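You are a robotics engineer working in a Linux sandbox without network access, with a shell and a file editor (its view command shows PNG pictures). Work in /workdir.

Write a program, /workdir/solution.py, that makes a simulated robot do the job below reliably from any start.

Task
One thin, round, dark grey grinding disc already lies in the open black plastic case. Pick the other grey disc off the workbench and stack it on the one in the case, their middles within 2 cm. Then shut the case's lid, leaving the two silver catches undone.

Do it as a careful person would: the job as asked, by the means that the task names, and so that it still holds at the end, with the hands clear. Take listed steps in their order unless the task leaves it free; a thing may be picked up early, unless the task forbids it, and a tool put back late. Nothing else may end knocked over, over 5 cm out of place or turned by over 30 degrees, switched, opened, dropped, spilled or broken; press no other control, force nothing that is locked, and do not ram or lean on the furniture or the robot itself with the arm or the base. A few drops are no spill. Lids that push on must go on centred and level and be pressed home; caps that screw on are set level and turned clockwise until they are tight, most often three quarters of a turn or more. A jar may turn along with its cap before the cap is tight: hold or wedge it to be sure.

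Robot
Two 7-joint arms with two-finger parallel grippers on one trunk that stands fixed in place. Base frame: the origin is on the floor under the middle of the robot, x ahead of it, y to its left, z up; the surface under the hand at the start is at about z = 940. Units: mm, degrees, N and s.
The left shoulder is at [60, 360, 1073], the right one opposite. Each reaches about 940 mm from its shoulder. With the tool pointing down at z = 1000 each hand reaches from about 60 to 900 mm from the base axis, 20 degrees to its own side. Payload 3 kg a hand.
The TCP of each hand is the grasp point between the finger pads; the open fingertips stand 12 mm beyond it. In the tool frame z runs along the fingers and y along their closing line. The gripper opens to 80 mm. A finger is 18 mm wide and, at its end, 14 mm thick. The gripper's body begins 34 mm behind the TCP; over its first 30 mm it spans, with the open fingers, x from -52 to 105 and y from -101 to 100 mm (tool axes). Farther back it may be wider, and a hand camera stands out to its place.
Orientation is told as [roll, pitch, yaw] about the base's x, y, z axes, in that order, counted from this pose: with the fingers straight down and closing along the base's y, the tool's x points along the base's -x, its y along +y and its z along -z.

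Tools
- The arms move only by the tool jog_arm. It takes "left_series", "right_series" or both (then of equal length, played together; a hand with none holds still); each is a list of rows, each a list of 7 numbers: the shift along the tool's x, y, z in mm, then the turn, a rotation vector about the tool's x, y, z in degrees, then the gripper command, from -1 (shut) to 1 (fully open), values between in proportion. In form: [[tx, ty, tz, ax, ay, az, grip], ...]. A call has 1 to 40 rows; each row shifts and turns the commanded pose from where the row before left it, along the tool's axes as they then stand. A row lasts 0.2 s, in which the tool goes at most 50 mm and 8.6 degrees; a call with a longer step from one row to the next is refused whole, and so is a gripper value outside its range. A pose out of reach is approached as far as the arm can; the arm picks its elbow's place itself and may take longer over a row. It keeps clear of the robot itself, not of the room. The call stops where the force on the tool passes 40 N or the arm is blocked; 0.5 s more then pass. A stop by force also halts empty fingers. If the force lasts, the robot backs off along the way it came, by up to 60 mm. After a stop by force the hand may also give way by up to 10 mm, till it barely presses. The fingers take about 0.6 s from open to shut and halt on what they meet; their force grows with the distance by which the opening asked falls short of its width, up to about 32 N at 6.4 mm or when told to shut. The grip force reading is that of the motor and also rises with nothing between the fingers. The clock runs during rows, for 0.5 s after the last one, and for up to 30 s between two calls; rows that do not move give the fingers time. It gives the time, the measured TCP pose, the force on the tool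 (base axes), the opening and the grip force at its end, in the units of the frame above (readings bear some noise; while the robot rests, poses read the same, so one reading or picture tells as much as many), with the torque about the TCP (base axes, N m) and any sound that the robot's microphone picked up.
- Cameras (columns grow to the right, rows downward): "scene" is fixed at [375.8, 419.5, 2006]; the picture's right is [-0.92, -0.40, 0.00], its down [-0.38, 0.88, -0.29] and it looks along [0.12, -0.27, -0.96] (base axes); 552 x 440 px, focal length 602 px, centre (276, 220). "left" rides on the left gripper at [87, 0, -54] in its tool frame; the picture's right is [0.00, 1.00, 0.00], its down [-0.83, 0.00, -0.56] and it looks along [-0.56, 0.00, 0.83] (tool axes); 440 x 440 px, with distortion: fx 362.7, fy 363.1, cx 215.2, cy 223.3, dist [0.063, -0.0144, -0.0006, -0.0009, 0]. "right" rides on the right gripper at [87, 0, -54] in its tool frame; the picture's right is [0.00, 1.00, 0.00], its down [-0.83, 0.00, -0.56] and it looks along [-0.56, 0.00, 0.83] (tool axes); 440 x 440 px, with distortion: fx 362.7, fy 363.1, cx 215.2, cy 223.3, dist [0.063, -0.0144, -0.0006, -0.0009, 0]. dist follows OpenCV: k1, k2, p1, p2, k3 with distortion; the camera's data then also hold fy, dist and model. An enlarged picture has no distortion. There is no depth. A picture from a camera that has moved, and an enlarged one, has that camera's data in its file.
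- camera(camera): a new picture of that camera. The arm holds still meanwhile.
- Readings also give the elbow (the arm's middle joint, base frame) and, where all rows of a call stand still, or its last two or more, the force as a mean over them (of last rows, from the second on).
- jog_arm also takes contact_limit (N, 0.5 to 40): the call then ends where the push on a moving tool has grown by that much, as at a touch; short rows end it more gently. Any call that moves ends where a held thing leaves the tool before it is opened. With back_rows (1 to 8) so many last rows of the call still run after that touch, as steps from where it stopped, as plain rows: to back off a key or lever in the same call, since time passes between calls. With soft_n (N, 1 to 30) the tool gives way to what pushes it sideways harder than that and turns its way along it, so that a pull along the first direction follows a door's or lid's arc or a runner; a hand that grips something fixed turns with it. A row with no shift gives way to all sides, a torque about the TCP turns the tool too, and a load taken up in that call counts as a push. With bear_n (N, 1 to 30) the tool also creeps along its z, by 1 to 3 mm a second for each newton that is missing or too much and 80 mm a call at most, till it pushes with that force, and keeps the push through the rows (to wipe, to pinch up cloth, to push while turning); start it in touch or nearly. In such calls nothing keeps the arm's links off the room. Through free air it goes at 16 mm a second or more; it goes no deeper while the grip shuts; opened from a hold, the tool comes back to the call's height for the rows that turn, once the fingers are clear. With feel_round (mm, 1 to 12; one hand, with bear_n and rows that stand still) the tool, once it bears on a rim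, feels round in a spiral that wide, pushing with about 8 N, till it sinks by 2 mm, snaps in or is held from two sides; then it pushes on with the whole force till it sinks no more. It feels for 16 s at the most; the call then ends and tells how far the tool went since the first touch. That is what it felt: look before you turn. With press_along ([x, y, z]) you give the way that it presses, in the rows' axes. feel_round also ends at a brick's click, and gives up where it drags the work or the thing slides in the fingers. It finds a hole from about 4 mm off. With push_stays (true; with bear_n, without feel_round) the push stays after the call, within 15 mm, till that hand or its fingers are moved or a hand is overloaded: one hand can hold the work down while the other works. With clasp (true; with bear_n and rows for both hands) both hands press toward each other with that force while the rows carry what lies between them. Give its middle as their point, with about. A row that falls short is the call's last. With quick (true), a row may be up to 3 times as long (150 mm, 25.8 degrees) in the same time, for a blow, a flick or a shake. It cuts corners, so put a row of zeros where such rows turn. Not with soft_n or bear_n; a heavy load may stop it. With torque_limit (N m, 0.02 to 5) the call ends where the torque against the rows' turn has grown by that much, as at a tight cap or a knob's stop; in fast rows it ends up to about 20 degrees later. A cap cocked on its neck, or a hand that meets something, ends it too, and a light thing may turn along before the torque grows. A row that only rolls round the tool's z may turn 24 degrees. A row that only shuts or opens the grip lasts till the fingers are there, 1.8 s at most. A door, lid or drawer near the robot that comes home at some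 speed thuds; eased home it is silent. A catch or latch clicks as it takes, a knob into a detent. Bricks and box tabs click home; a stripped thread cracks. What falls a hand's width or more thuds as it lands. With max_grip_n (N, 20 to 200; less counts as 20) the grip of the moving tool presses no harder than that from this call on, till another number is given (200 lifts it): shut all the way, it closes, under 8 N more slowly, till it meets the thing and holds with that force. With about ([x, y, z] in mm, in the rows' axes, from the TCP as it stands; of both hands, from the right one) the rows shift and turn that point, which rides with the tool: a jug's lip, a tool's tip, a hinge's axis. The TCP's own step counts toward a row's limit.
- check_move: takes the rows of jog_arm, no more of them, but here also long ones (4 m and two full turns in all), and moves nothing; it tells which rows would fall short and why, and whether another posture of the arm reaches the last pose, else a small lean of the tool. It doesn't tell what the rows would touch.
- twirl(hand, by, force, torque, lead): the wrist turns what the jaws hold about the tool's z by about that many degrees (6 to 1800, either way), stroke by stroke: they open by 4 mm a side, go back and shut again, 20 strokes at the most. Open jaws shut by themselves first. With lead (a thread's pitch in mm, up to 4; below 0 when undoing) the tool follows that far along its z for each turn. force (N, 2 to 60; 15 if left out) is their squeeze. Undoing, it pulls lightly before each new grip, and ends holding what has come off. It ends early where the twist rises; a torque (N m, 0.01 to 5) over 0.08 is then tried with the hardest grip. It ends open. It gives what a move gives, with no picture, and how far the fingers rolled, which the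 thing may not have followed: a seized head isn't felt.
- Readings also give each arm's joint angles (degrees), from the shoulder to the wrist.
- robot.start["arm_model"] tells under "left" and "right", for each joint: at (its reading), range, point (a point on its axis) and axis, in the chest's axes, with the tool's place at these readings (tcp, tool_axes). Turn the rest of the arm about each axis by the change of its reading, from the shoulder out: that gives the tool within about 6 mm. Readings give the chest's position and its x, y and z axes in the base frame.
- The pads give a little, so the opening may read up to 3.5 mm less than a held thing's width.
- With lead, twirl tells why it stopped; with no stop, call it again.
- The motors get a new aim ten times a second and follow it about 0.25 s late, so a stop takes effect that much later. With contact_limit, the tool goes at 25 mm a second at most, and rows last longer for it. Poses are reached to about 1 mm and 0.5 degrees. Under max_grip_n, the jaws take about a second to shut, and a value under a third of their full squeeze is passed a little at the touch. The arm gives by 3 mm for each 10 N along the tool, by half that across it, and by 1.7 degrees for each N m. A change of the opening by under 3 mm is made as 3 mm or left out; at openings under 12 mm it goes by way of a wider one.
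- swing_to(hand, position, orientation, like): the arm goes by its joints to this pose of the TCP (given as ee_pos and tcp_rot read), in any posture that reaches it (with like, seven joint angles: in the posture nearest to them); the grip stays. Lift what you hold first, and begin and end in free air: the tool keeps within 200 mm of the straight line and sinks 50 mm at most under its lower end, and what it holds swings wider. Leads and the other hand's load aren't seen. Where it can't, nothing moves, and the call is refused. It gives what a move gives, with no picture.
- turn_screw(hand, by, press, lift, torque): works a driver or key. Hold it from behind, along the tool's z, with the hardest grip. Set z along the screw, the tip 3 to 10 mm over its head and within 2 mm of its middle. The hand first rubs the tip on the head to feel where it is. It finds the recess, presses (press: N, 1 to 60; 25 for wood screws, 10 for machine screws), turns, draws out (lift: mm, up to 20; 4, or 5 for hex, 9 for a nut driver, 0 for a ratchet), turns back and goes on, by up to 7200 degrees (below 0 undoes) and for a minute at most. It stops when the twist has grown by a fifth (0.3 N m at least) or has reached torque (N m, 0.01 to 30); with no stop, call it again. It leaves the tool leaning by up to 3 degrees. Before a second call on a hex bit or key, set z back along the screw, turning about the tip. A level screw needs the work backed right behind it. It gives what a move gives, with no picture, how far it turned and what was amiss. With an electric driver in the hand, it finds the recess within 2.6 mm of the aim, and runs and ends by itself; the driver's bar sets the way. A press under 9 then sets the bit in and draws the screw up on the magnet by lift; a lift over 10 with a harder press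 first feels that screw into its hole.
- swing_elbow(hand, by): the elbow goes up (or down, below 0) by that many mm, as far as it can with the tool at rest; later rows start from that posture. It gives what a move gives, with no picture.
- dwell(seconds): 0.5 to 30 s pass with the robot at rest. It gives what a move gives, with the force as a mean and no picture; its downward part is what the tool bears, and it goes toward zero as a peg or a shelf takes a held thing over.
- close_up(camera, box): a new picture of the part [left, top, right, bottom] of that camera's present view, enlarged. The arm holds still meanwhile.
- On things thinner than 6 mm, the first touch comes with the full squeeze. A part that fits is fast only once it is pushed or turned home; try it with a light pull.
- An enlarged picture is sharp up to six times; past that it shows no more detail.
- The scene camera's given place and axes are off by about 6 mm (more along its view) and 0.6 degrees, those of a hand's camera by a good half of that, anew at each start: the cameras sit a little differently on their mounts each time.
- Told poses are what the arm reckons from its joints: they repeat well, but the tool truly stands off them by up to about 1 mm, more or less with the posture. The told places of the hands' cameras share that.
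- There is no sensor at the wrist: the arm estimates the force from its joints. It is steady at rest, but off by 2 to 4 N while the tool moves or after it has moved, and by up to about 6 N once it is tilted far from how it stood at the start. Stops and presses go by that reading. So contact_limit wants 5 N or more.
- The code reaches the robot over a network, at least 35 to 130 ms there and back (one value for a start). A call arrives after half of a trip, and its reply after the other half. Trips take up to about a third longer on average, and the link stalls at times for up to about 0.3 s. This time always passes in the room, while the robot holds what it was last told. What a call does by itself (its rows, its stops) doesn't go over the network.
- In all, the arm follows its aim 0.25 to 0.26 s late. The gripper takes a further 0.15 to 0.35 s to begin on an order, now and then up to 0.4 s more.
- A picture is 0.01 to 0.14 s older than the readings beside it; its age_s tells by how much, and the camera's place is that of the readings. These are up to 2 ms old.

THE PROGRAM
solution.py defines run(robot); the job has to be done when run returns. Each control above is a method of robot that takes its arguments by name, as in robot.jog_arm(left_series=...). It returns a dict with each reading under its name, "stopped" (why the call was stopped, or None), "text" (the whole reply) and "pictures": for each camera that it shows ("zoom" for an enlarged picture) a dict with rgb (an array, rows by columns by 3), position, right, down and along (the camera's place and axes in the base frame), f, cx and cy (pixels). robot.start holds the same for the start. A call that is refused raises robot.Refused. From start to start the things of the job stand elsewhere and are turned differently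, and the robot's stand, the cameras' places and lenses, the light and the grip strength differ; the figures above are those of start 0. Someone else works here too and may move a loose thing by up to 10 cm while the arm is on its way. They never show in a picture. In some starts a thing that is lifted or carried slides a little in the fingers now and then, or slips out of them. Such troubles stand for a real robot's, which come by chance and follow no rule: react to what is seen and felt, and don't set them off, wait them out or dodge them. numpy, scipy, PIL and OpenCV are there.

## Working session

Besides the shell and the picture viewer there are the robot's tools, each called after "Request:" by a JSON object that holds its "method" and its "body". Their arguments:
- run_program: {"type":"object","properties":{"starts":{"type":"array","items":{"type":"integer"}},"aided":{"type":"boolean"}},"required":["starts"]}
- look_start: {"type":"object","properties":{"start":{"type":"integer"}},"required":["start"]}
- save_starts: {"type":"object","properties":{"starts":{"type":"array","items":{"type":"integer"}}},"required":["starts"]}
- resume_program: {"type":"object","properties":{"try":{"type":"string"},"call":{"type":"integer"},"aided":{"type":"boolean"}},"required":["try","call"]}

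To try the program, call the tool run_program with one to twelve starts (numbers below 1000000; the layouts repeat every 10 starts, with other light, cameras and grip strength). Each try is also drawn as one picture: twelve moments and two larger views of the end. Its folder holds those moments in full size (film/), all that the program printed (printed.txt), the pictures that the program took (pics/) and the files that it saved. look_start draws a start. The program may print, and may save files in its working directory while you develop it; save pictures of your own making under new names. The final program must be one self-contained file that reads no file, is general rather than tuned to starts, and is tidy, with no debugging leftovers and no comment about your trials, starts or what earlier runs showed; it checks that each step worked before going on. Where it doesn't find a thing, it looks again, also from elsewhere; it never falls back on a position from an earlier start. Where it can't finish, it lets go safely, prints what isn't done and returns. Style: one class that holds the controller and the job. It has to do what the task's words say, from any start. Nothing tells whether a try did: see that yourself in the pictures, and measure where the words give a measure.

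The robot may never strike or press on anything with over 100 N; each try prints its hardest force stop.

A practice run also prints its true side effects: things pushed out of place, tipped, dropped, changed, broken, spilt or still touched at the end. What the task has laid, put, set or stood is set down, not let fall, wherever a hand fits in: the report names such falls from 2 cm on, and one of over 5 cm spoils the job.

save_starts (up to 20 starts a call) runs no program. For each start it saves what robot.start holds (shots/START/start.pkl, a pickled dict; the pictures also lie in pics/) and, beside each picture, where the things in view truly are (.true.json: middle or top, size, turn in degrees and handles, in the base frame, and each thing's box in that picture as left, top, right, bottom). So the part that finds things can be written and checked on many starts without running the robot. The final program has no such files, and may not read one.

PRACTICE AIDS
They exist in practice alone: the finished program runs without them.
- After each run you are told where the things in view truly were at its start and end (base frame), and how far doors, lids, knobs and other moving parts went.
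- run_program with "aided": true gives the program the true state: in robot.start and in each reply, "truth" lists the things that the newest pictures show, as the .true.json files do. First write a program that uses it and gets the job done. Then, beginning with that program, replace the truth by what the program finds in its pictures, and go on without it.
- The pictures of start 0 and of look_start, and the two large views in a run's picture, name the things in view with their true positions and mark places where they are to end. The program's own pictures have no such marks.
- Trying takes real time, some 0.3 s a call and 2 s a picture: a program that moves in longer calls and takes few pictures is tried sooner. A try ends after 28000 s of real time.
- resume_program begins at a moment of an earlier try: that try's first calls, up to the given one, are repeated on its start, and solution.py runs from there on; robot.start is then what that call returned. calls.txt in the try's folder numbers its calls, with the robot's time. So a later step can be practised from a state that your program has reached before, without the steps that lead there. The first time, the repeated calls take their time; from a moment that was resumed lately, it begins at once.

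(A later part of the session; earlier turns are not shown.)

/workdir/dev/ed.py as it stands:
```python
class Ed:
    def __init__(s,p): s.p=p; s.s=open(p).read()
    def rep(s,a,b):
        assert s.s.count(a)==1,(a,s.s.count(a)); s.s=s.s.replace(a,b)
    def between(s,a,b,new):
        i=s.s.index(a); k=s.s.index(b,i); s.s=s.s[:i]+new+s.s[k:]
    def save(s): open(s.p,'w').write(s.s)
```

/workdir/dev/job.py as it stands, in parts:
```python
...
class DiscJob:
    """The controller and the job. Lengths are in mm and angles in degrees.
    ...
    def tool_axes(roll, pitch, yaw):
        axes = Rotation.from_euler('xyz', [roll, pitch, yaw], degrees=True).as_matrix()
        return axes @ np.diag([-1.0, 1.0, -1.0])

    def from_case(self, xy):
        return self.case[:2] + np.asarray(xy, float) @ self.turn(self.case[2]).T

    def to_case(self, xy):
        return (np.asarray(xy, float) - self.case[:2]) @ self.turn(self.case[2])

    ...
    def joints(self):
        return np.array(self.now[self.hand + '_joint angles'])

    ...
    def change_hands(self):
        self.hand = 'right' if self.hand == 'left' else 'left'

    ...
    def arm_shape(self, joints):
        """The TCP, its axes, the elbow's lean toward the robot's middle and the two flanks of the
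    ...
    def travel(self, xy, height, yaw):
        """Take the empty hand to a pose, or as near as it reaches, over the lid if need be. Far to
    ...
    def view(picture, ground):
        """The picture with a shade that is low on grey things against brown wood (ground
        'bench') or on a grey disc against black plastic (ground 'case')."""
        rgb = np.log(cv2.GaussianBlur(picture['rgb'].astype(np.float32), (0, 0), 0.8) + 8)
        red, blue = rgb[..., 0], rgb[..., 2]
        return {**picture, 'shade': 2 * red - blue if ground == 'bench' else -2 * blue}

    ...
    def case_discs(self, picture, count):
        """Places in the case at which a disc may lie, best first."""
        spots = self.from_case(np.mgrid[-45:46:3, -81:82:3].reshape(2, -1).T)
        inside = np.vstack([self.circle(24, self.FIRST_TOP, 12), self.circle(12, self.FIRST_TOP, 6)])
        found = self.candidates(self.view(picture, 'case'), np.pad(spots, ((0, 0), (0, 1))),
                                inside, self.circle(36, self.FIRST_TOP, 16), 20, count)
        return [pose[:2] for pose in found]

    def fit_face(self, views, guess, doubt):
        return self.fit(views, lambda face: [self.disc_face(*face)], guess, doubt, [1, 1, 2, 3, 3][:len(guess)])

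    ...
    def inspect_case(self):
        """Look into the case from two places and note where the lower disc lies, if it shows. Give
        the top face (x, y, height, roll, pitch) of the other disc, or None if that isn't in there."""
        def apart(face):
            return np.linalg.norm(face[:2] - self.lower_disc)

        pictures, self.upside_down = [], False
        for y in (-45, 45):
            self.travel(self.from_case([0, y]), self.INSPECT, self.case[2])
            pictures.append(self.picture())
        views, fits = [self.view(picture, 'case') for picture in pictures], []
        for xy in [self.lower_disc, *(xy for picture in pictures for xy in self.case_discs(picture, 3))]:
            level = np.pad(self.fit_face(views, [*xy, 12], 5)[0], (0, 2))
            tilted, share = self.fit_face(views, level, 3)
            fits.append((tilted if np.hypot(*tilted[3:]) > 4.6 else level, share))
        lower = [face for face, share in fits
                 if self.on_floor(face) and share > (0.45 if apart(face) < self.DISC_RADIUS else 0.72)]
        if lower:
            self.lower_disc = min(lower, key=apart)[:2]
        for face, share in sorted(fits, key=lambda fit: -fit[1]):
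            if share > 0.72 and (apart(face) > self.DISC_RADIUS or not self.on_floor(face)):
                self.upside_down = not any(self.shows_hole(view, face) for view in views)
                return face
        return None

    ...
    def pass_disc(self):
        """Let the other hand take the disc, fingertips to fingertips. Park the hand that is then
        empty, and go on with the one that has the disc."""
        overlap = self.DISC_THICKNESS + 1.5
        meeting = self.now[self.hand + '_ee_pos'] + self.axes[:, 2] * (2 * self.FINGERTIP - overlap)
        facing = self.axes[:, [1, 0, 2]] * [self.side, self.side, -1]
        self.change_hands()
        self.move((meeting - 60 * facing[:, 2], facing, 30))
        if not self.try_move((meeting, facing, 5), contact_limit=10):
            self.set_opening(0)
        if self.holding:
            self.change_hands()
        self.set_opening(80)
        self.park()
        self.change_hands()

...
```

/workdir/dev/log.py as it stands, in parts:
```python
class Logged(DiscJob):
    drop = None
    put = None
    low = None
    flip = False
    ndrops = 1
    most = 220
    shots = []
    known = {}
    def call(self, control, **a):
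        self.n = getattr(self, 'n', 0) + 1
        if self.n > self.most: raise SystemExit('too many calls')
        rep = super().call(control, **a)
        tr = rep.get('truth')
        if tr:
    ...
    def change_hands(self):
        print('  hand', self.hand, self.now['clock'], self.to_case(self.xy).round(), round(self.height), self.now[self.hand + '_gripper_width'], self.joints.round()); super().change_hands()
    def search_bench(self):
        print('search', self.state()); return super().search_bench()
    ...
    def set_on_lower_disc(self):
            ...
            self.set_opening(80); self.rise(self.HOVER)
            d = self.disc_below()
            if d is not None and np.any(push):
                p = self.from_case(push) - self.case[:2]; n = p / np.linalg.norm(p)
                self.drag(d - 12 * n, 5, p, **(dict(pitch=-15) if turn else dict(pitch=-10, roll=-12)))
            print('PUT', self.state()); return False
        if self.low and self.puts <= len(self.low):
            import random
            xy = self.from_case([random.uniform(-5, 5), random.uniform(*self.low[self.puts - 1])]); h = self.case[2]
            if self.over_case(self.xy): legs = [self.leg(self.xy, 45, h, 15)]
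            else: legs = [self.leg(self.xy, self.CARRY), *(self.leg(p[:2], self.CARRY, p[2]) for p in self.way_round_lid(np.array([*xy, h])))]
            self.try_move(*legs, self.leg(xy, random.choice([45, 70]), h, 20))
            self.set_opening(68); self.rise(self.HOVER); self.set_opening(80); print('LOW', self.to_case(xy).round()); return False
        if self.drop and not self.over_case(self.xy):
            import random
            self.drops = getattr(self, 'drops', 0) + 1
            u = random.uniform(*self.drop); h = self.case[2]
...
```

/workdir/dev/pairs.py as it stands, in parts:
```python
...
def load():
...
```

Request:
{"method": "run_program", "body": {"starts": [188,189,192,193], "aided": true}}

```text
start 188: the program crashed; ended at 275 s after 220 calls; force stops 0; side effects: grinding disc tipped; grinding disc was dropped, not set down; picture: runs/032_start188/film.png
truly, at the start (base frame, mm): grinding disc middle [705.0, 423.0, 942.0], turned -4.0 degrees; grinding disc middle [445.0, 95.0, 946.0], turned 180.0 degrees; bit case lid middle [549.0, 117.0, 1054.0], turned to 110.0 degrees (shut 0.0, open 110.0); right catch of the bit case middle [358.0, 48.0, 970.0], turned to 70.0 degrees (shut 0.0, open 70.0); bit case middle [450.0, 135.0, 967.0], turned -100.0 degrees; brown paper middle [362.0, -80.0, 941.0], its own corners [[396.0, 23.0, 940.0], [311.0, 16.0, 940.0], [328.0, -183.0, 940.0], [413.0, -176.0, 940.0]], 100% lying open; grinding point middle [454.0, 165.0, 951.0], turned -10.0 degrees; grinding point middle [459.0, 194.0, 951.0], turned -10.0 degrees; left catch of the bit case middle [394.0, 248.0, 970.0], turned to 70.0 degrees (shut 0.0, open 70.0); rag middle [521.0, -297.0, 954.0], its own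 corners [[530.0, -276.0, 941.0], [439.0, -247.0, 941.0], [527.0, -404.0, 941.0], [650.0, -310.0, 941.0]], 27% lying open
truly, at the end (base frame, mm): grinding disc middle [417.0, 89.0, 951.0], turned -176.0 degrees; grinding disc middle [452.0, 96.0, 946.0], turned 179.0 degrees; bit case lid middle [549.0, 117.0, 1054.0], turned to 110.0 degrees (shut 0.0, open 110.0); bit case middle [450.0, 134.0, 967.0], turned -100.0 degrees; grinding point middle [454.0, 164.0, 951.0], turned -10.0 degrees; grinding point middle [459.0, 194.0, 951.0], turned -10.0 degrees; right catch of the bit case middle [358.0, 47.0, 970.0], turned to 70.0 degrees (shut 0.0, open 70.0); brown paper middle [362.0, -80.0, 941.0], its own corners [[396.0, 23.0, 940.0], [311.0, 16.0, 940.0], [328.0, -183.0, 940.0], [413.0, -176.0, 940.0]], 100% lying open; rag middle [521.0, -297.0, 954.0], its own corners [[530.0, -276.0, 941.0], [439.0, -247.0, 941.0], [527.0, -404.0, 941.0], [650.0, -310.0, 941.0]], 27% lying open
truly, parts that move: bit case lid turns from 0 (shut) to 110 (open) degrees: 110 at the start, 110 to 110 on the way, 110 at the end; right catch of the bit case turns from 0 (shut) to 70 (open) degrees: 70 at the start, 70 to 70 on the way, 70 at the end; left catch of the bit case turns from 0 (shut) to 70 (open) degrees: 70 at the start, 70 to 70 on the way, 70 at the end; radio volume knob turns from 0 (shut) to 270 (open) degrees: 0 at the start, 0 to 0 on the way, 0 at the end; radio tuning knob turns from 0 (shut) to 270 (open) degrees: 0 at the start, 0 to 0 on the way, 0 at the end
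calib True [-5.5 -1.6  5.3] case [452.1 133.   -9.9] lower [446.6  94. ]
bench [198. 326.] -> [201. 328.] HELD [-0.4  0.8] yaw -10
  t 39.7 at [  1. 156.] 76.4  the held thing left the tool; the comma
bench [ -5. 200.] -> [ -2. 202.] HELD [-1.7  2.6] yaw -84
insp [  3.6 -41.8  13.3   0.    0. ] low [  1.3 -39.4] UPSIDE d(0,-39,6 t0) d(1,-40,11 t0) p(-3,31,11 t0 y0) p(-4,61,11 t0 y0)
incase True 21.8 58.1
  hand left 86.6 [-20. -40.] 251 58.1 [-39. -26.  42. 145.  98. 109. -35.]
  hand right 96.0 [-21. -59.] 252 58.3 [137. -72. -76. 148.   5. -26. -72.]
  hand left 100.6 [-40. 281.] 300 80.1 [-64. -39.  39. 120.  24.  92. -41.]
  hand right 121.0 [ -39. -281.] 299 80.1 [ 11. -34.  18. 125.  10.  88.  36.]
insp [  2.9 -39.9  13.4   0.    0. ] low [  1.3 -39.4] UPSIDE d(0,-39,11 t180) d(0,-40,6 t0) p(-3,31,11 t0 y0) p(-4,61,11 t0 y0)
incase True 22.3 58.1
  t 145.0 at [-19. -39.] 249.8  the held thing left the tool; the comma
insp None low [  8.3 -38. ]  d(-27,-49,11 t172) d(6,-37,6 t0) p(-3,31,11 t0 y0) p(-4,61,11 t0 y0)
search d(-27,-49,11 t172) d(6,-37,6 t0) p(-3,31,11 t0 y0) p(-4,61,11 t0 y0)
Trying again: the loose disc is not to be seen.
insp None low [  8.3 -38. ]  d(-27,-48,11 t172) d(6,-35,6 t0) p(-3,32,11 t0 y0) p(-3,62,11 t0 y0)
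search d(-27,-48,11 t172) d(6,-35,6 t0) p(-3,32,11 t0 y0) p(-3,62,11 t0 y0)
Trying again: the loose disc is not to be seen.
insp None low [  8.3 -38. ]  d(-27,-48,11 t172) d(6,-35,6 t0) p(-4,32,11 t0 y0) p(-4,62,11 t0 y0)
search d(-27,-48,11 t172) d(6,-35,6 t0) p(-4,32,11 t0 y0) p(-4,62,11 t0 y0)
too many calls

start 189: the program ran to its end; ended at 208 s after 108 calls; force stops 0; side effects: none; picture: runs/032_start189/film.png
truly, at the start (base frame, mm): grinding disc middle [489.0, 652.0, 942.0], turned -89.0 degrees; grinding disc middle [445.0, 145.0, 946.0], turned 180.0 degrees; bit case lid middle [550.0, 167.0, 1054.0], turned to 110.0 degrees (shut 0.0, open 110.0); right catch of the bit case middle [358.0, 98.0, 970.0], turned to 70.0 degrees (shut 0.0, open 70.0); left catch of the bit case middle [394.0, 298.0, 970.0], turned to 70.0 degrees (shut 0.0, open 70.0); bit case middle [450.0, 185.0, 967.0], turned -100.0 degrees; brown paper middle [362.0, -30.0, 941.0], its own corners [[396.0, 73.0, 940.0], [311.0, 66.0, 940.0], [328.0, -133.0, 940.0], [413.0, -126.0, 940.0]], 100% lying open; grinding point middle [454.0, 215.0, 951.0], turned -10.0 degrees; grinding point middle [459.0, 244.0, 951.0], turned -10.0 degrees
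truly, at the end (base frame, mm): grinding disc middle [448.0, 145.0, 951.0], turned -91.0 degrees; grinding disc middle [445.0, 145.0, 946.0], turned 180.0 degrees; bit case lid middle [449.0, 185.0, 1009.0], turned to -0.0 degrees (shut 0.0, open 110.0); bit case middle [450.0, 185.0, 967.0], turned -100.0 degrees; right catch of the bit case middle [358.0, 98.0, 970.0], turned to 70.0 degrees (shut 0.0, open 70.0); left catch of the bit case middle [394.0, 298.0, 970.0], turned to 70.0 degrees (shut 0.0, open 70.0); brown paper middle [362.0, -30.0, 941.0], its own corners [[396.0, 73.0, 940.0], [311.0, 66.0, 940.0], [328.0, -133.0, 940.0], [413.0, -126.0, 940.0]], 100% lying open; rag middle [521.0, -247.0, 954.0], its own corners [[530.0, -226.0, 941.0], [438.0, -197.0, 941.0], [527.0, -355.0, 941.0], [650.0, -260.0, 941.0]], 27% lying open
truly, parts that move: bit case lid turns from 0 (shut) to 110 (open) degrees: 110 at the start, -0 to 110 on the way, -0 at the end; right catch of the bit case turns from 0 (shut) to 70 (open) degrees: 70 at the start, 70 to 70 on the way, 70 at the end; left catch of the bit case turns from 0 (shut) to 70 (open) degrees: 70 at the start, 70 to 70 on the way, 70 at the end; radio volume knob turns from 0 (shut) to 270 (open) degrees: 0 at the start, 0 to 0 on the way, 0 at the end; radio tuning knob turns from 0 (shut) to 270 (open) degrees: 0 at the start, 0 to 0 on the way, 0 at the end
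calib True [-5.1 -1.   1.2] case [450.9 184.5 -10.2] lower [446.5 145.1]
bench [-39. 465.] -> [-43. 468.] 
bench [-43. 468.] -> [-69. 417.] 
bench [-69. 417.] -> [-69. 418.] HELD [0.3 0.6] yaw -10
insp [  1.7 -39.5  13.7   0.    0. ] low [  2.7 -39.5] UPSIDE d(0,-40,11 t0) d(1,-40,6 t0) p(-2,31,11 t0 y0) p(-3,60,11 t0 y0)
incase True 22.8 58.2
  hand left 76.3 [-21. -41.] 250 58.2 [-44. -26.  38. 145.  91. 115. -37.]
  hand right 84.6 [-22. -60.] 250 58.2 [147. -59. -88. 140. -18. -32. -44.]
  hand left 90.2 [-40. 279.] 300 80.1 [-66. -35.  37. 119.  20.  90. -44.]
  hand right 109.7 [ -40. -280.] 300 80.1 [ 23. -28.  15. 121.   7.  86.  46.]
insp [  3.9 -38.3  13.2   0.    0. ] low [  2.7 -39.5] UPSIDE d(1,-40,6 t0) d(2,-39,11 t180) p(-2,31,11 t0 y0) p(-3,60,11 t0 y0)
incase True 21.9 58.2
  hand left 134.8 [-20. -41.] 250 58.2 [-15. -21.  13. 146.  86. 103. -36.]
  hand right 143.6 [-21. -59.] 249 58.2 [147. -62. -86. 140. -14. -30. -50.]
  hand left 148.9 [-41. 280.] 300 80.1 [-32. -27.  14. 120.   6.  86. -31.]
  hand right 169.8 [ -39. -280.] 297 80.1 [ 30. -27.  10. 121.   4.  86.  48.]
insp [  5.5 -38.7  13.2   0.    0. ] low [  2.7 -39.5]  d(1,-40,6 t0) d(4,-39,11 t0) p(-2,31,11 t0 y0) p(-3,60,11 t0 y0)
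Done: the disc is stacked and the lid is shut.

start 192: the program ran to its end; ended at 183 s after 120 calls; force stops 0; side effects: grinding disc tipped; picture: runs/032_start192/film.png
truly, at the start (base frame, mm): grinding disc middle [750.0, 594.0, 942.0], turned -104.0 degrees; grinding disc middle [545.0, 145.0, 946.0], turned 180.0 degrees; bit case lid middle [650.0, 167.0, 1054.0], turned to 110.0 degrees (shut 0.0, open 110.0); left catch of the bit case middle [494.0, 298.0, 970.0], turned to 70.0 degrees (shut 0.0, open 70.0); right catch of the bit case middle [458.0, 98.0, 970.0], turned to 70.0 degrees (shut 0.0, open 70.0); brown paper middle [462.0, -30.0, 941.0], its own corners [[496.0, 73.0, 940.0], [411.0, 66.0, 940.0], [428.0, -134.0, 940.0], [513.0, -126.0, 940.0]], 100% lying open; grinding point middle [559.0, 244.0, 951.0], turned -10.0 degrees; bit case middle [550.0, 185.0, 967.0], turned -100.0 degrees; grinding point middle [554.0, 215.0, 951.0], turned -10.0 degrees; rag middle [621.0, -247.0, 954.0], its own corners [[630.0, -226.0, 941.0], [538.0, -197.0, 941.0], [627.0, -355.0, 941.0], [750.0, -260.0, 941.0]], 27% lying open
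truly, at the end (base frame, mm): grinding disc middle [512.0, 145.0, 951.0], turned 10.0 degrees; grinding disc middle [544.0, 139.0, 946.0], turned -179.0 degrees; bit case lid middle [648.0, 163.0, 1054.0], turned to 110.0 degrees (shut 0.0, open 110.0); brown paper middle [462.0, -30.0, 941.0], its own corners [[496.0, 73.0, 940.0], [411.0, 66.0, 940.0], [428.0, -134.0, 940.0], [513.0, -126.0, 940.0]], 100% lying open; right catch of the bit case middle [458.0, 90.0, 970.0], turned to 70.0 degrees (shut 0.0, open 70.0); bit case middle [548.0, 179.0, 967.0], turned -99.0 degrees; grinding point middle [552.0, 209.0, 951.0], turned -9.0 degrees; grinding point middle [557.0, 239.0, 951.0], turned -9.0 degrees; rag middle [621.0, -247.0, 954.0], its own corners [[630.0, -226.0, 941.0], [538.0, -197.0, 941.0], [627.0, -355.0, 941.0], [750.0, -260.0, 941.0]], 27% lying open; left catch of the bit case middle [490.0, 291.0, 970.0], turned to 70.0 degrees (shut 0.0, open 70.0); radio volume knob middle [1041.0, 148.0, 996.0], turned to 0.0 degrees (shut 0.0, open 270.0); radio tuning knob middle [1041.0, 101.0, 996.0], turned to 0.0 degrees (shut 0.0, open 270.0); radio middle [1092.0, 200.0, 1036.0], turned -90.0 degrees; wooden mallet middle [980.0, -20.0, 970.0], turned -98.0 degrees
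truly, parts that move: bit case lid turns from 0 (shut) to 110 (open) degrees: 110 at the start, 110 to 110 on the way, 110 at the end; left catch of the bit case turns from 0 (shut) to 70 (open) degrees: 70 at the start, 70 to 70 on the way, 70 at the end; right catch of the bit case turns from 0 (shut) to 70 (open) degrees: 70 at the start, 70 to 70 on the way, 70 at the end; radio volume knob turns from 0 (shut) to 270 (open) degrees: 0 at the start, 0 to 0 on the way, 0 at the end; radio tuning knob turns from 0 (shut) to 270 (open) degrees: 0 at the start, 0 to 0 on the way, 0 at the end
calib True [ 1.3 -4.7 -3.1] case [549.3 182.  -10. ] lower [544.3 143.3]
bench [112. 436.] -> [126. 438.] 
bench [126. 438.] -> [126. 439.] HELD [-0.1 -0.4] yaw -9
  t 43.3 at [  3. -39.] 52.3  the held thing left the tool; the comma
insp [  2.5 -39.3  12.2   0.    0. ] low [  1.8 -39. ] UPSIDE d(2,-37,11 t0) d(2,-37,6 t0) p(-1,33,11 t0 y0) p(-1,63,11 t0 y0)
incase True 22.2 58.1
  hand left 65.9 [-20. -41.] 251 58.1 [-69.  -8.  66. 128.  88. 105. -36.]
  hand right 75.8 [-20. -58.] 250 58.3 [ 150.  -79.  -75.  124.   36.  -18. -110.]
  hand left 80.5 [-40. 280.] 302 79.9 [-88. -24.  62. 103.  21.  89. -39.]
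  hand right 136.8 [ -42. -280.] 301 79.9 [126. -49. -59. 105. -42. 101.  79.]
Trying again: something is in the way of the disc.
insp None low [  3.6 -39.5]  d(-30,-36,11 t171) d(3,-37,6 t0) p(-1,33,11 t0 y1) p(0,64,11 t0 y1)
search d(-30,-36,11 t171) d(3,-37,6 t0) p(-1,33,11 t0 y1) p(0,64,11 t0 y1)
Trying again: the loose disc is not to be seen.
SHORT goal [-20.   0.] 250 at [189.   7.] 270 [ 0.  0. -9.] [ 18.  57.  -8.   6.   7. 116.   8.] clock: 181.7 left_ee_pos: [735.3, 152.5, 1210.1] left_tcp_rot: [0.3, 0.1, -9.1] left_ft_force: [-0.6, 0.8, -0.2] left_wrist_torque: [-0.24, 0.03, 0.12] left_gripper_width: 79.9 left_gripper_force: 0.1 left_joint angles: [17.8, 57.4, -8.1, 6.5, 7.4, 116.3, 7.5] left_elbow: [359.0, 275.9, 1174.1] left
Not done: stack the disc and shut the lid; the arm does not get to where it has to go.

start 193: the program ran to its end; ended at 151 s after 99 calls; force stops 0; side effects: none; picture: runs/032_start193/film.png
truly, at the start (base frame, mm): grinding disc middle [588.0, 352.0, 942.0], turned -19.0 degrees; grinding disc middle [495.0, 45.0, 946.0], turned 180.0 degrees; bit case lid middle [599.0, 67.0, 1054.0], turned to 110.0 degrees (shut 0.0, open 110.0); right catch of the bit case middle [408.0, -2.0, 970.0], turned to 70.0 degrees (shut 0.0, open 70.0); brown paper middle [412.0, -130.0, 941.0], its own corners [[446.0, -27.0, 940.0], [361.0, -34.0, 940.0], [378.0, -233.0, 940.0], [463.0, -226.0, 940.0]], 100% lying open; bit case middle [500.0, 85.0, 967.0], turned -100.0 degrees; grinding point middle [504.0, 115.0, 951.0], turned -10.0 degrees; left catch of the bit case middle [444.0, 198.0, 970.0], turned to 70.0 degrees (shut 0.0, open 70.0); grinding point middle [509.0, 144.0, 951.0], turned -10.0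 degrees; rag middle [571.0, -347.0, 954.0], its own corners [[580.0, -326.0, 941.0], [489.0, -297.0, 941.0], [577.0, -454.0, 941.0], [700.0, -360.0, 941.0]], 27% lying open
truly, at the end (base frame, mm): grinding disc middle [494.0, 45.0, 951.0], turned -19.0 degrees; bit case lid middle [499.0, 85.0, 1009.0], turned to -0.0 degrees (shut 0.0, open 110.0); bit case middle [500.0, 85.0, 967.0], turned -100.0 degrees; right catch of the bit case middle [408.0, -3.0, 970.0], turned to 70.0 degrees (shut 0.0, open 70.0); left catch of the bit case middle [444.0, 198.0, 970.0], turned to 70.0 degrees (shut 0.0, open 70.0); brown paper middle [412.0, -130.0, 941.0], its own corners [[446.0, -27.0, 940.0], [361.0, -34.0, 940.0], [378.0, -233.0, 940.0], [463.0, -226.0, 940.0]], 100% lying open; rag middle [571.0, -347.0, 954.0], its own corners [[580.0, -326.0, 941.0], [489.0, -297.0, 941.0], [577.0, -454.0, 941.0], [700.0, -360.0, 941.0]], 27% lying open
truly, parts that move: bit case lid turns from 0 (shut) to 110 (open) degrees: 110 at the start, -0 to 110 on the way, -0 at the end; right catch of the bit case turns from 0 (shut) to 70 (open) degrees: 70 at the start, 70 to 70 on the way, 70 at the end; left catch of the bit case turns from 0 (shut) to 70 (open) degrees: 70 at the start, 70 to 70 on the way, 70 at the end; radio volume knob turns from 0 (shut) to 270 (open) degrees: 0 at the start, 0 to 0 on the way, 0 at the end; radio tuning knob turns from 0 (shut) to 270 (open) degrees: 0 at the start, 0 to 0 on the way, 0 at the end
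calib True [-0.6  1.7  2. ] case [499.6  85.1 -10. ] lower [495.4  46.4]
bench [ 40. 286.] -> [ 41. 281.] 
bench [ 41. 281.] -> [113. 328.] 
bench [113. 328.] -> [110. 331.] HELD [-4.3  0.9] yaw -9
  t 44.1 at [  1. 189.] 75.6  the held thing left the tool; the comma
bench [ 21. 231.] -> [ 20. 233.] HELD [-1.4  1.2] yaw -10
insp [  4.5 -40.3  12.    0.    0. ] low [  2.6 -38.9] UPSIDE d(2,-40,6 t0) d(3,-42,11 t0) p(-1,29,11 t0 y0) p(-1,60,11 t0 y0)
incase True 22.5 58.1
  t 84.1 at [  4. -40.] 103.0  the held thing left the tool; the comma
insp [  4.6 -40.   12.6   0.    0. ] low [  2.6 -38.9]  d(2,-40,6 t0) d(3,-42,11 t0) p(-1,29,11 t0 y0) p(-1,60,11 t0 y0)
incase True 21.4 58.1
insp [  2.8 -38.   12.2   0.    0. ] low [  2.6 -38.9]  d(1,-40,11 t0) d(2,-40,6 t0) p(-1,29,11 t0 y0) p(-1,60,11 t0 y0)
Done: the disc is stacked and the lid is shut.
```

```bash
cd /workdir && python - <<'E'
import pickle,numpy as np
from PIL import Image
ims=[]
for r in ('188','192'):
    sh=pickle.load(open(f'runs/032_start{r}/shots.pkl','rb'))
    idx=[i for i,s in enumerate(sh) if s['cam']=='left' and abs(s['pic']['position'][2]-1163)<9 and any(t['name']=='grinding disc' and 160<t['tilt']<178 for t in s['truth'])]
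    print(r,idx); ims+= [sh[i]['pic']['rgb'] for i in idx[:2]]
Image.fromarray(np.vstack([np.hstack(ims[:2]),np.hstack(ims[2:])]).astype('uint8')).save('dev/v.png')
E
sed -n 50,75p runs/032_start192/calls.txt | tr '\n' ';'; tail -5 runs/032_start192/calls.txt; cat dev/t13.py | head -50
```

```text
188 [18, 19, 46, 47, 76, 77]
192 [14, 15]
50 93.6 s jog_arm;51 102.2 s jog_arm;52 110.7 s jog_arm;53 119.3 s jog_arm;54 127.8 s jog_arm;55 129.0 s jog_arm;56 130.5 s jog_arm;57 131.7 s jog_arm;58 133.3 s jog_arm;59 134.4 s jog_arm;60 136.8 s jog_arm;61 137.7 s jog_arm;62 138.5 s jog_arm;63 141.0 s jog_arm;64 142.5 s jog_arm;65 142.5 s camera;66 145.0 s jog_arm;67 146.9 s jog_arm;68 147.0 s camera;69 148.4 s jog_arm;70 148.4 s camera;71 151.3 s jog_arm;72 151.3 s camera;73 151.6 s camera;74 152.2 s close_up;75 152.3 s close_up;116 177.9 s close_up
117 178.0 s close_up
118 180.6 s jog_arm
119 181.7 s jog_arm
120 182.6 s jog_arm
import sys,time,numpy as np
sys.path.insert(0,'dev')
from pairs import load
from job import DiscJob
from multiprocessing import Pool
np.set_printoptions(suppress=True,precision=0,linewidth=200)
class R: start={}
class J(DiscJob):
    def travel(self,*a): pass
    def picture(self): return self.q.pop(0)
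    def drag(self,s,t,by): self.act='drag %s by %s'%(self.to_case(s),by@self.turn(self.case[2]))
D=load()
def one(i):
    d=D[i]; j=J(R()); j.case=d['case']; j.lower_disc=d['lower']; j.q=list(d['pics']); j.act='grip'
    t=time.process_time()
    f=j.inspect_case(); t=time.process_time()-t
    T=[np.array(x['centre'],float) for x in d['discs']]
    tr=' '.join('(%d,%d,%d t%d)'%(*j.to_case(x['centre'][:2]).round(),x['centre'][2]-937,x['tilt']) for x in d['discs'])
    if f is None: return len(T)==1,False,'%s %s None'%(d['name'],tr),t
    if len(T)<2: return False,False,'%s %s ghost %s'%(d['name'],tr,f),t
    low=j.lower_disc; j.rearrange_case(f,False); j.lower_disc=low
    eu,el=np.linalg.norm(f[:2]-T[1][:2]),np.linalg.norm(j.lower_disc-T[0][:2])
    return eu<3.5 and el<3.5,d['discs'][1]['tilt']%180>3,'%s %s | low %s up %s %s %s'%(d['name'],tr,j.to_case(j.lower_disc),j.to_case(f[:2]),f[2:],j.act),t
if __name__=='__main__':
    with Pool(2) as p: out=p.map(one,range(len(D)))
    print(sum(o[0] for o in out),len(out),np.mean([o[3] for o in out]))
    for o in out:
        if not o[0]: print('BAD',o[2])
    if len(sys.argv)>1:
        for o in out:
            if o[0] and o[1]: print(o[2])
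```

View /workdir/dev/v.png

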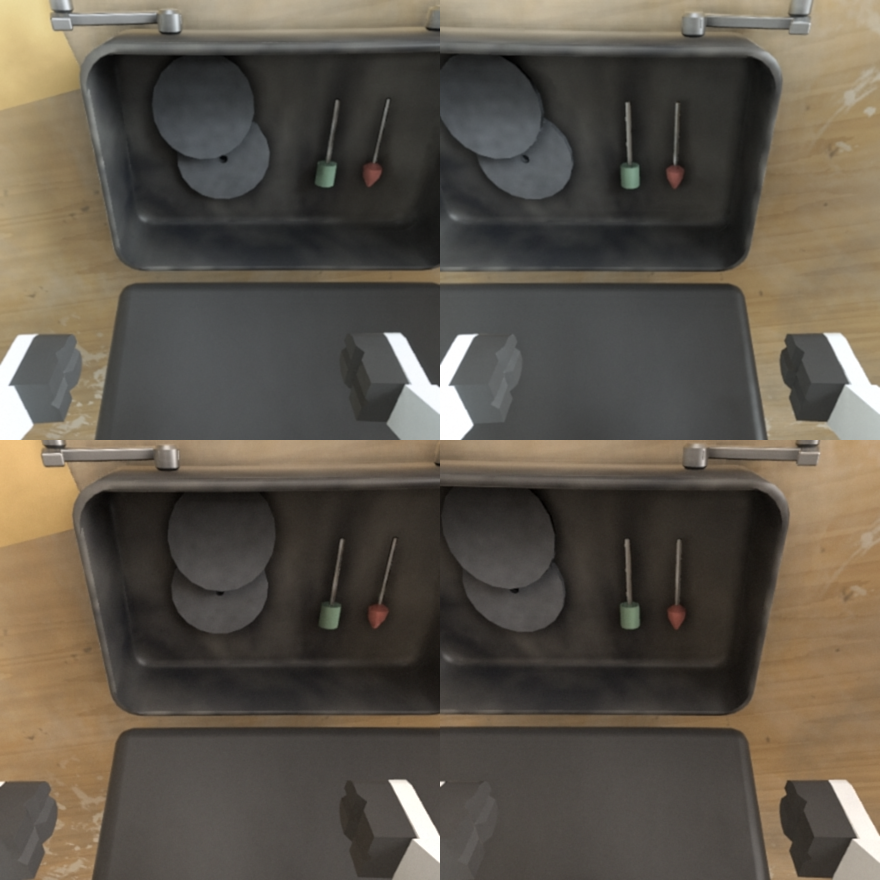

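```bash
cd /workdir && cat dev/pairs.py; cat > dev/t16.py <<'E'
import sys,time,numpy as np
sys.path.insert(0,'dev')
from pairs import load
from job import DiscJob
from multiprocessing import Pool
np.set_printoptions(suppress=True,precision=0,linewidth=200)
class R: start={}
D=load()
def one(i):
    d=D[i]; j=DiscJob(R()); j.case=d['case']; j.lower_disc=d['lower']; pictures=d['pics']
    views, fits = [j.view(p, 'case') for p in pictures], []
    for xy in [j.lower_disc, *(xy for p in pictures for xy in j.case_discs(p, 3))]:
        level = np.pad(j.fit_face(views, [*xy, 12], 5)[0], (0, 2))
        tilted, share = j.fit_face(views, level, 3)
        fits.append((tilted if np.hypot(*tilted[3:]) > 4.6 else level, share))
    T=[np.array(x['centre'],float) for x in d['discs']]
    def best(t): return max([s for f,s in fits if np.linalg.norm(f[:2]-t[:2])<4.5],default=0)
    false=max([s for f,s in fits if all(np.linalg.norm(f[:2]-t[:2])>=4.5 for t in T)],default=0)
    tr=' '.join('(%d,%d,%d t%d)'%(*j.to_case(x['centre'][:2]).round(),x['centre'][2]-937,x['tilt']) for x in d['discs'])
    return round(best(T[-1]),2),round(best(T[0]),2),round(false,2),d['name'],tr
if __name__=='__main__':
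    with Pool(2) as p: out=p.map(one,range(len(D)))
    print(len(out))
    for o in sorted(out)[:14]: print(*o)
    print('false')
    for o in sorted(out,key=lambda o:-o[2])[:12]: print(*o)
E
python dev/t16.py
```

```text
import pickle,glob,json,numpy as np,sys
from PIL import Image
sys.path.insert(0,'dev')
from job import DiscJob
def load():
    out=[]
    for f in sorted(glob.glob('runs/*/pairs.pkl')):
        for k,d in enumerate(pickle.load(open(f,'rb'))):
            T=max(d['truth'],key=len)
            case=[t for t in T if t['name']=='bit case']
            if case and np.linalg.norm(np.array(case[0]['centre'][:2])-d['case'][:2])>9: continue
            discs=[t for t in T if t['name']=='grinding disc' and np.linalg.norm(np.array(t['centre'][:2])-d['case'][:2])<100]
            discs.sort(key=lambda t:(round(t['centre'][2]/2),np.linalg.norm(t['centre'][:2]-d['lower'])))
            if len(discs)==1 and discs[0]['centre'][2]>948: discs=[dict(centre=[*d['lower'],946],tilt=0)]+discs
            if len(discs)==1 and np.linalg.norm(discs[0]['centre'][:2]-d['lower'])>5: d['lower']=np.array(discs[0]['centre'][:2])
            out.append(dict(name=f[5:8]+f[14:17]+'#%d'%k,pics=d['pics'],case=d['case'],lower=d['lower'],discs=discs))
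    for f in sorted(glob.glob('runs/0[1-9][0-9]*/shots.pkl')):
        S=[s for s in pickle.load(open(f,'rb')) if s['cam']=='left' and s.get('case') is not None and 'err' in s and 'lower' in s and abs(s['pic']['position'][2]-940-54-170)<3 and s['err'].any()]
        k=0
        while k<len(S)-1:
            a,b=S[k],S[k+1]
            if not 70<np.linalg.norm(np.array(a['pic']['position'])-b['pic']['position'])<110 or np.dot(a['pic']['right'],b['pic']['right'])<0.99: k+=1; continue
            T=max(a['truth'],b['truth'],key=len)
            discs=[t for t in T if t['name']=='grinding disc' and np.linalg.norm(np.array(t['centre'][:2])-a['case'][:2])<100]
            discs.sort(key=lambda t:t['centre'][2])
            if len(discs)==1 and discs[0]['centre'][2]>948: discs=[dict(centre=[*a['lower'],946],tilt=0)]+discs
            out.append(dict(name=f[5:8]+f[14:17]+'#%d'%k,pics=[{**s['pic'],'position':np.array(s['pic']['position'])-s['axes']@s['err']} for s in (a,b)],case=a['case'],lower=a['lower'],discs=discs))
            k+=2
    return out
253
0 0.66 0.33 032192#2 (3,-37,9 t0) (-30,-36,14 t171)
0 0.69 0.34 032188#6 (6,-35,9 t0) (-27,-48,14 t172)
0 0.69 0.35 032188#4 (6,-37,9 t0) (-27,-49,14 t172)
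0.82 0.82 0.43 030187#6 (3,-64,9 t0) (4,-64,14 t0)
0.82 0.97 0.41 029176#18 (-10,15,9 t0) (-18,-70,9 t0)
0.82 0.97 0.41 029176#20 (-11,12,9 t0) (-18,-70,9 t0)
0.82 0.97 0.42 029176#16 (-10,15,9 t0) (-18,-70,9 t0)
0.82 0.97 0.46 029176#10 (-10,19,9 t0) (-18,-70,9 t0)
0.82 0.97 0.48 029176#22 (-11,12,9 t0) (-18,-70,9 t0)
0.82 0.98 0.42 029176#14 (-10,15,9 t0) (-18,-70,9 t0)
0.82 0.98 0.44 029176#6 (-10,19,9 t0) (-18,-70,9 t0)
0.82 0.98 0.44 029176#8 (-10,19,9 t0) (-18,-70,9 t0)
0.82 0.98 0.49 029176#25 (-11,12,9 t0) (-18,-70,9 t0)
0.82 0.98 0.49 029176#4 (-9,23,9 t0) (-18,-70,9 t0)
false
0.95 0.96 0.57 026153#3 (2,-41,9 t0) (1,18,9 t0)
1.0 0.95 0.56 026157#2 (4,-61,9 t0) (-8,0,9 t0)
0.94 0.94 0.55 026153#4 (2,-41,9 t0) (1,17,9 t0)
1.0 0.93 0.54 026157#3 (4,-61,9 t0) (-8,0,9 t0)
1.0 1.0 0.53 017127#41 (2,-46,9 t0)
1.0 1.0 0.53 017127#93 (2,-29,9 t0)
1.0 1.0 0.53 017127#97 (2,-29,9 t0)
1.0 1.0 0.53 017127#107 (2,-26,9 t0)
1.0 1.0 0.53 017127#117 (2,-26,9 t0)
1.0 1.0 0.52 026156#4 (-3,-49,9 t0) (20,9,9 t0)
1.0 1.0 0.52 017127#103 (2,-26,9 t0)
1.0 0.99 0.52 029176#2 (-8,25,9 t0) (3,-36,9 t0)
```

```bash
cd /workdir && cat > dev/t17.py <<'E'
import sys,time,numpy as np
sys.path.insert(0,'dev')
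from pairs import load
from job import DiscJob
np.set_printoptions(suppress=True,precision=1,linewidth=200)
class R: start={}
for d in load():
    if d['name'] not in ('032192#2','032188#4'): continue
    j=DiscJob(R()); j.case=d['case']; j.lower_disc=d['lower']; pictures=d['pics']
    views = [j.view(p, 'case') for p in pictures]
    print(d['name'],[j.to_case(x['centre'][:2]) for x in d['discs']])
    for xy in [np.array(d['discs'][1]['centre'][:2]), *(xy for p in pictures for xy in j.case_discs(p, 5))]:
        level = np.pad(j.fit_face(views, [*xy, 12], 5)[0], (0, 2))
        tilted, share = j.fit_face(views, level, 3)
        print(j.to_case(xy), j.to_case(tilted[:2]), tilted[2:], round(share,2))
E
python dev/t17.py
```

```text
032188#4 [array([  6.2, -36.5]), array([-27. , -49.4])]
[-27.  -49.4] [-22.7 -49.7] [12.4 -6.7  4.6] 0.72
[  9. -39.] [  8.7 -37.8] [ 7.  -4.2 -1.6] 0.69
[-15.  66.] [-13.7  65.4] [ 13.2  11.7 -18.3] 0.21
[-12. -45.] [  8.7 -37.8] [ 7.  -4.2 -1.6] 0.69
[30. 72.] [49.7 80.6] [-14.2   1.    7.3] 0.32
[ 45. -15.] [ 31.5 -18.4] [ 8.6 -5.5  1.7] 0.32
[  9. -39.] [  8.7 -37.8] [ 7.  -4.2 -1.6] 0.69
[-6. 69.] [-11.1  66.6] [  9.6   9.7 -21.1] 0.23
[33. 72.] [46.  77.7] [-8.  -1.   9.1] 0.35
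[ -9. -48.] [  8.7 -37.8] [ 7.  -4.1 -1.5] 0.69
[-30.  69.] [-28.5  67.3] [ 6.7  9.3 -2.1] 0.22
032192#2 [array([  2.7, -37.3]), array([-29.8, -36.5])]
[-29.8 -36.5] [-24.1 -38. ] [11.3 -4.1 15.8] 0.61
[  3. -36.] [  3.3 -39.3] [ 6.2 -2.9 -2.9] 0.66
[-15.  63.] [-17.4  69.7] [ 1.5 10.5 -8.8] 0.19
[45. 69.] [39.8 82.4] [ -1.9 -14.8   3.7] 0.33
[-15. -27.] [  3.3 -39.3] [ 6.3 -2.8 -2.9] 0.66
[-15.  27.] [-13.3  21.1] [14.4 13.1  7.6] 0.23
[  3. -36.] [  3.3 -39.3] [ 6.2 -2.9 -2.9] 0.66
[-6. 72.] [-7.  68.6] [  8.2   7.5 -18.2] 0.22
[30. 75.] [28.4 70.8] [ 9.3  8.7 -8.8] 0.32
[-3. 21.] [ 1.  23.4] [8.  8.1 1.6] 0.31
[-18. -36.] [  3.3 -39.3] [ 6.2 -2.9 -3. ] 0.66
```

```bash
cd /workdir && cat > dev/t18.py <<'E'
import sys,pickle,glob,numpy as np
sys.path.insert(0,'dev')
from job import DiscJob
from scipy import optimize
from scipy.spatial.transform import Rotation as Ro
np.set_printoptions(suppress=True,precision=0,linewidth=200)
class R: start=pickle.load(open(sorted(glob.glob('shots/*/start.pkl'))[0],'rb'))
j=DiscJob(R())
def ik(hand,q0,p,A):
    j.hand=hand
    lo,hi=np.array(R.start['arm_model'][hand]['range']).T
    def f(q):
        t,a,l,_=j.arm_shape(q); return np.r_[t-p,5*Ro.from_matrix(A.T@a).as_rotvec(degrees=True),0.02*(q-q0)]
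    q=optimize.least_squares(f,q0,bounds=(lo+2,hi-2)).x
    return q,round(np.linalg.norm(f(q)[:6])),round(j.arm_shape(q)[2])
qR=np.array([23,-28,15,121,7,86,46.]); qL=np.array([-32,-27,14,120,6,86,-31.])
for cx,cy in((450,135),(550,185),(450,185),(500,85)):
  j.case=np.array([cx,cy,-10.])
  for twist,sw,tilt in((0,0,0),(0,30,0),(0,0,-25),(90,0,0),(90,30,0),(-90,0,0)):
    G=j.tool_axes(-90+tilt,0,-10+sw)@Ro.from_euler('z',twist,degrees=True).as_matrix()
    p=np.array([*j.from_case([-20,-40]),1190])
    F=G[:,[1,0,2]]*([1,1,-1] if twist<=0 else [1,1,-1])
    print(cx,cy,twist,sw,tilt,'camG',G[:,0],'camT',F[:,0],*ik('left',qL,p,G),*ik('right',qR,p+G[:,2]*18,F))
E
python dev/t18.py
```

```text
450 135 0 0 0 camG [-1.  0.  0.] camT [ 0.  0. -1.] [-11. -21.  17. 145.  92.  98. -36.] 0 7 [   5.  -19.   35.  140.  129.   57. -131.] 0 12
450 135 0 30 0 camG [-1. -0.  0.] camT [-0.  0. -1.] [ -4. -41.  22. 160. 119.  69. -33.] 0 17 [  20.   -2.   11.  127.   96.   81. -125.] 0 0
450 135 0 0 -25 camG [-1.  0.  0.] camT [-0. -0. -1.] [-14. -10.  20. 149. 106. 114. -45.] 0 3 [  26.  -17.   20.  133.   91.   34. -101.] 0 7
450 135 90 0 0 camG [-0.  0. -1.] camT [ 1. -0. -0.] [ -12.  -21.   17.  145.   92.   98. -126.] 0 7 [106. -27. -56. 135. 124.  30. 117.] 0 -26
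450 135 90 30 0 camG [-0.  0. -1.] camT [ 1.  0. -0.] [ -14.  -44.   30.  161.  121.   75. -120.] 0 25 [-48.  58. 104. 134.  90.  23. 117.] 83 -61
450 135 -90 0 0 camG [-0. -0.  1.] camT [-1.  0. -0.] [-11. -20.  17. 145.  92.  98.  54.] 0 7 [ 17. -17.  25. 139. 128.  54. -44.] 0 8
550 185 0 0 0 camG [-1.  0.  0.] camT [ 0.  0. -1.] [-22.  -3.  21. 128.  84. 100. -35.] 0 1 [  26.    3.   14.  119.  122.   49. -134.] 0 -1
550 185 0 30 0 camG [-1. -0.  0.] camT [-0.  0. -1.] [-15. -22.  19. 146. 109.  75. -36.] 0 8 [  14.   17.   19.  103.   91.   77. -120.] 0 -6
550 185 0 0 -25 camG [-1.  0.  0.] camT [-0. -0. -1.] [-27.   6.  26. 131.  98. 113. -42.] 0 -3 [ 25.   2.  19. 113.  82.  32. -98.] 0 -1
550 185 90 0 0 camG [-0.  0. -1.] camT [ 1. -0. -0.] [ -22.   -3.   21.  128.   84.  100. -125.] 0 1 [-37.  40.  93. 114. 110.  18. 117.] 0 -44
550 185 90 30 0 camG [-0.  0. -1.] camT [ 1.  0. -0.] [ -19.  -22.   24.  146.  110.   77. -126.] 0 10 [-34.  47.  86. 117.  90.  36. 117.] 108 -49
550 185 -90 0 0 camG [-0. -0.  1.] camT [-1.  0. -0.] [-22.  -3.  21. 128.  84. 100.  55.] 0 1 [ 25.   3.  15. 119. 121.  49. -44.] 0 -1
450 185 0 0 0 camG [-1.  0.  0.] camT [ 0.  0. -1.] [-15. -21.  13. 146.  86. 103. -36.] 0 5 [  13.  -11.   34.  132.  132.   49. -137.] 0 6
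450 185 0 30 0 camG [-1. -0.  0.] camT [-0.  0. -1.] [ -8. -43.  15. 162. 111.  75. -31.] 0 12 [  22.    3.   15.  121.   99.   76. -125.] 0 -1
450 185 0 0 -25 camG [-1.  0.  0.] camT [-0. -0. -1.] [-18. -10.  15. 149. 100. 119. -45.] 0 3 [  28.  -10.   23.  126.   91.   28. -100.] 0 5
450 185 90 0 0 camG [-0.  0. -1.] camT [ 1. -0. -0.] [ -14.  -20.   12.  146.   86.  103. -126.] 0 5 [116. -19. -63. 129. 129.  33. 117.] 0 -19
450 185 90 30 0 camG [-0.  0. -1.] camT [ 1.  0. -0.] [ -15.  -44.   21.  163.  112.   79. -120.] 0 18 [-39.  59. 102. 127.  90.  19. 117.] 75 -63
450 185 -90 0 0 camG [-0. -0.  1.] camT [-1.  0. -0.] [-16. -21.  13. 146.  86. 104.  54.] 0 5 [ 20. -10.  26. 132. 132.  48. -48.] 0 5
500 85 0 0 0 camG [-1.  0.  0.] camT [ 0.  0. -1.] [-13. -10.  25. 135.  95.  91. -36.] 0 5 [  12.  -15.   20.  139.  119.   60. -131.] 0 5
500 85 0 30 0 camG [-1. -0.  0.] camT [-0.  0. -1.] [ -7. -28.  30. 149. 124.  65. -37.] 0 15 [  14.    2.    8.  122.   91.   88. -124.] 0 0
500 85 0 0 -25 camG [-1.  0.  0.] camT [-0. -0. -1.] [-16.  -0.  29. 138. 109. 107. -46.] 0 0 [  25.  -16.   11.  132.   85.   41. -102.] 0 4
500 85 90 0 0 camG [-0.  0. -1.] camT [ 1. -0. -0.] [ -13.  -10.   26.  135.   95.   91. -126.] 0 5 [116. -47. -67. 133. 107.  17. 117.] 0 -50
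500 85 90 30 0 camG [-0.  0. -1.] camT [ 1.  0. -0.] [ -18.  -32.   39.  149.  126.   70. -124.] 0 22 [-58.  38.  95. 133.  90.  51. 117.] 106 -39
500 85 -90 0 0 camG [-0. -0.  1.] camT [-1.  0. -0.] [-12. -10.  25. 135.  95.  91.  54.] 0 5 [ 17. -14.  15. 138. 119.  59. -42.] 0 4
```

```bash
cd /workdir && python - <<'E'
import sys; sys.path.insert(0,'dev')
from ed import Ed
e=Ed('dev/job.py')
e.rep("* [self.side, self.side, -1]","* [-self.side, -self.side, -1]")
e.rep("""        for y in (-45, 45):
            self.travel(self.from_case([0, y]), self.INSPECT, self.case[2])""","""        for y in (-38, 38):
            self.travel(self.from_case([14, y]), self.INSPECT, self.case[2])""")
e.save()
e=Ed('dev/log.py')
e.rep("random.uniform(-5, 5), random.uniform(*self.low[self.puts - 1])","random.uniform(*self.low[self.puts - 1][2:]), random.uniform(*self.low[self.puts - 1][:2])")
e.rep("most = 220","most = 260")
e.rep("""        print('  hand', self.hand""","""        if self.hand == 'right' and self.holding: print('  hand', self.hand""")
e.rep(", self.joints.round()); super().change_hands()",", self.joints.round())\n        super().change_hands()")
e.save()
E
cat dev/job.py dev/log.py | sed 's/^    low = None/    low = [(-42,-20,-32,-24),(-42,0,-32,16),(-20,42,-32,-15),(-42,42,10,16)]/' > solution.py; grep -n "    low = " solution.py
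```

```text
822:    low = [(-42,-20,-32,-24),(-42,0,-32,16),(-20,42,-32,-15),(-42,42,10,16)]
```

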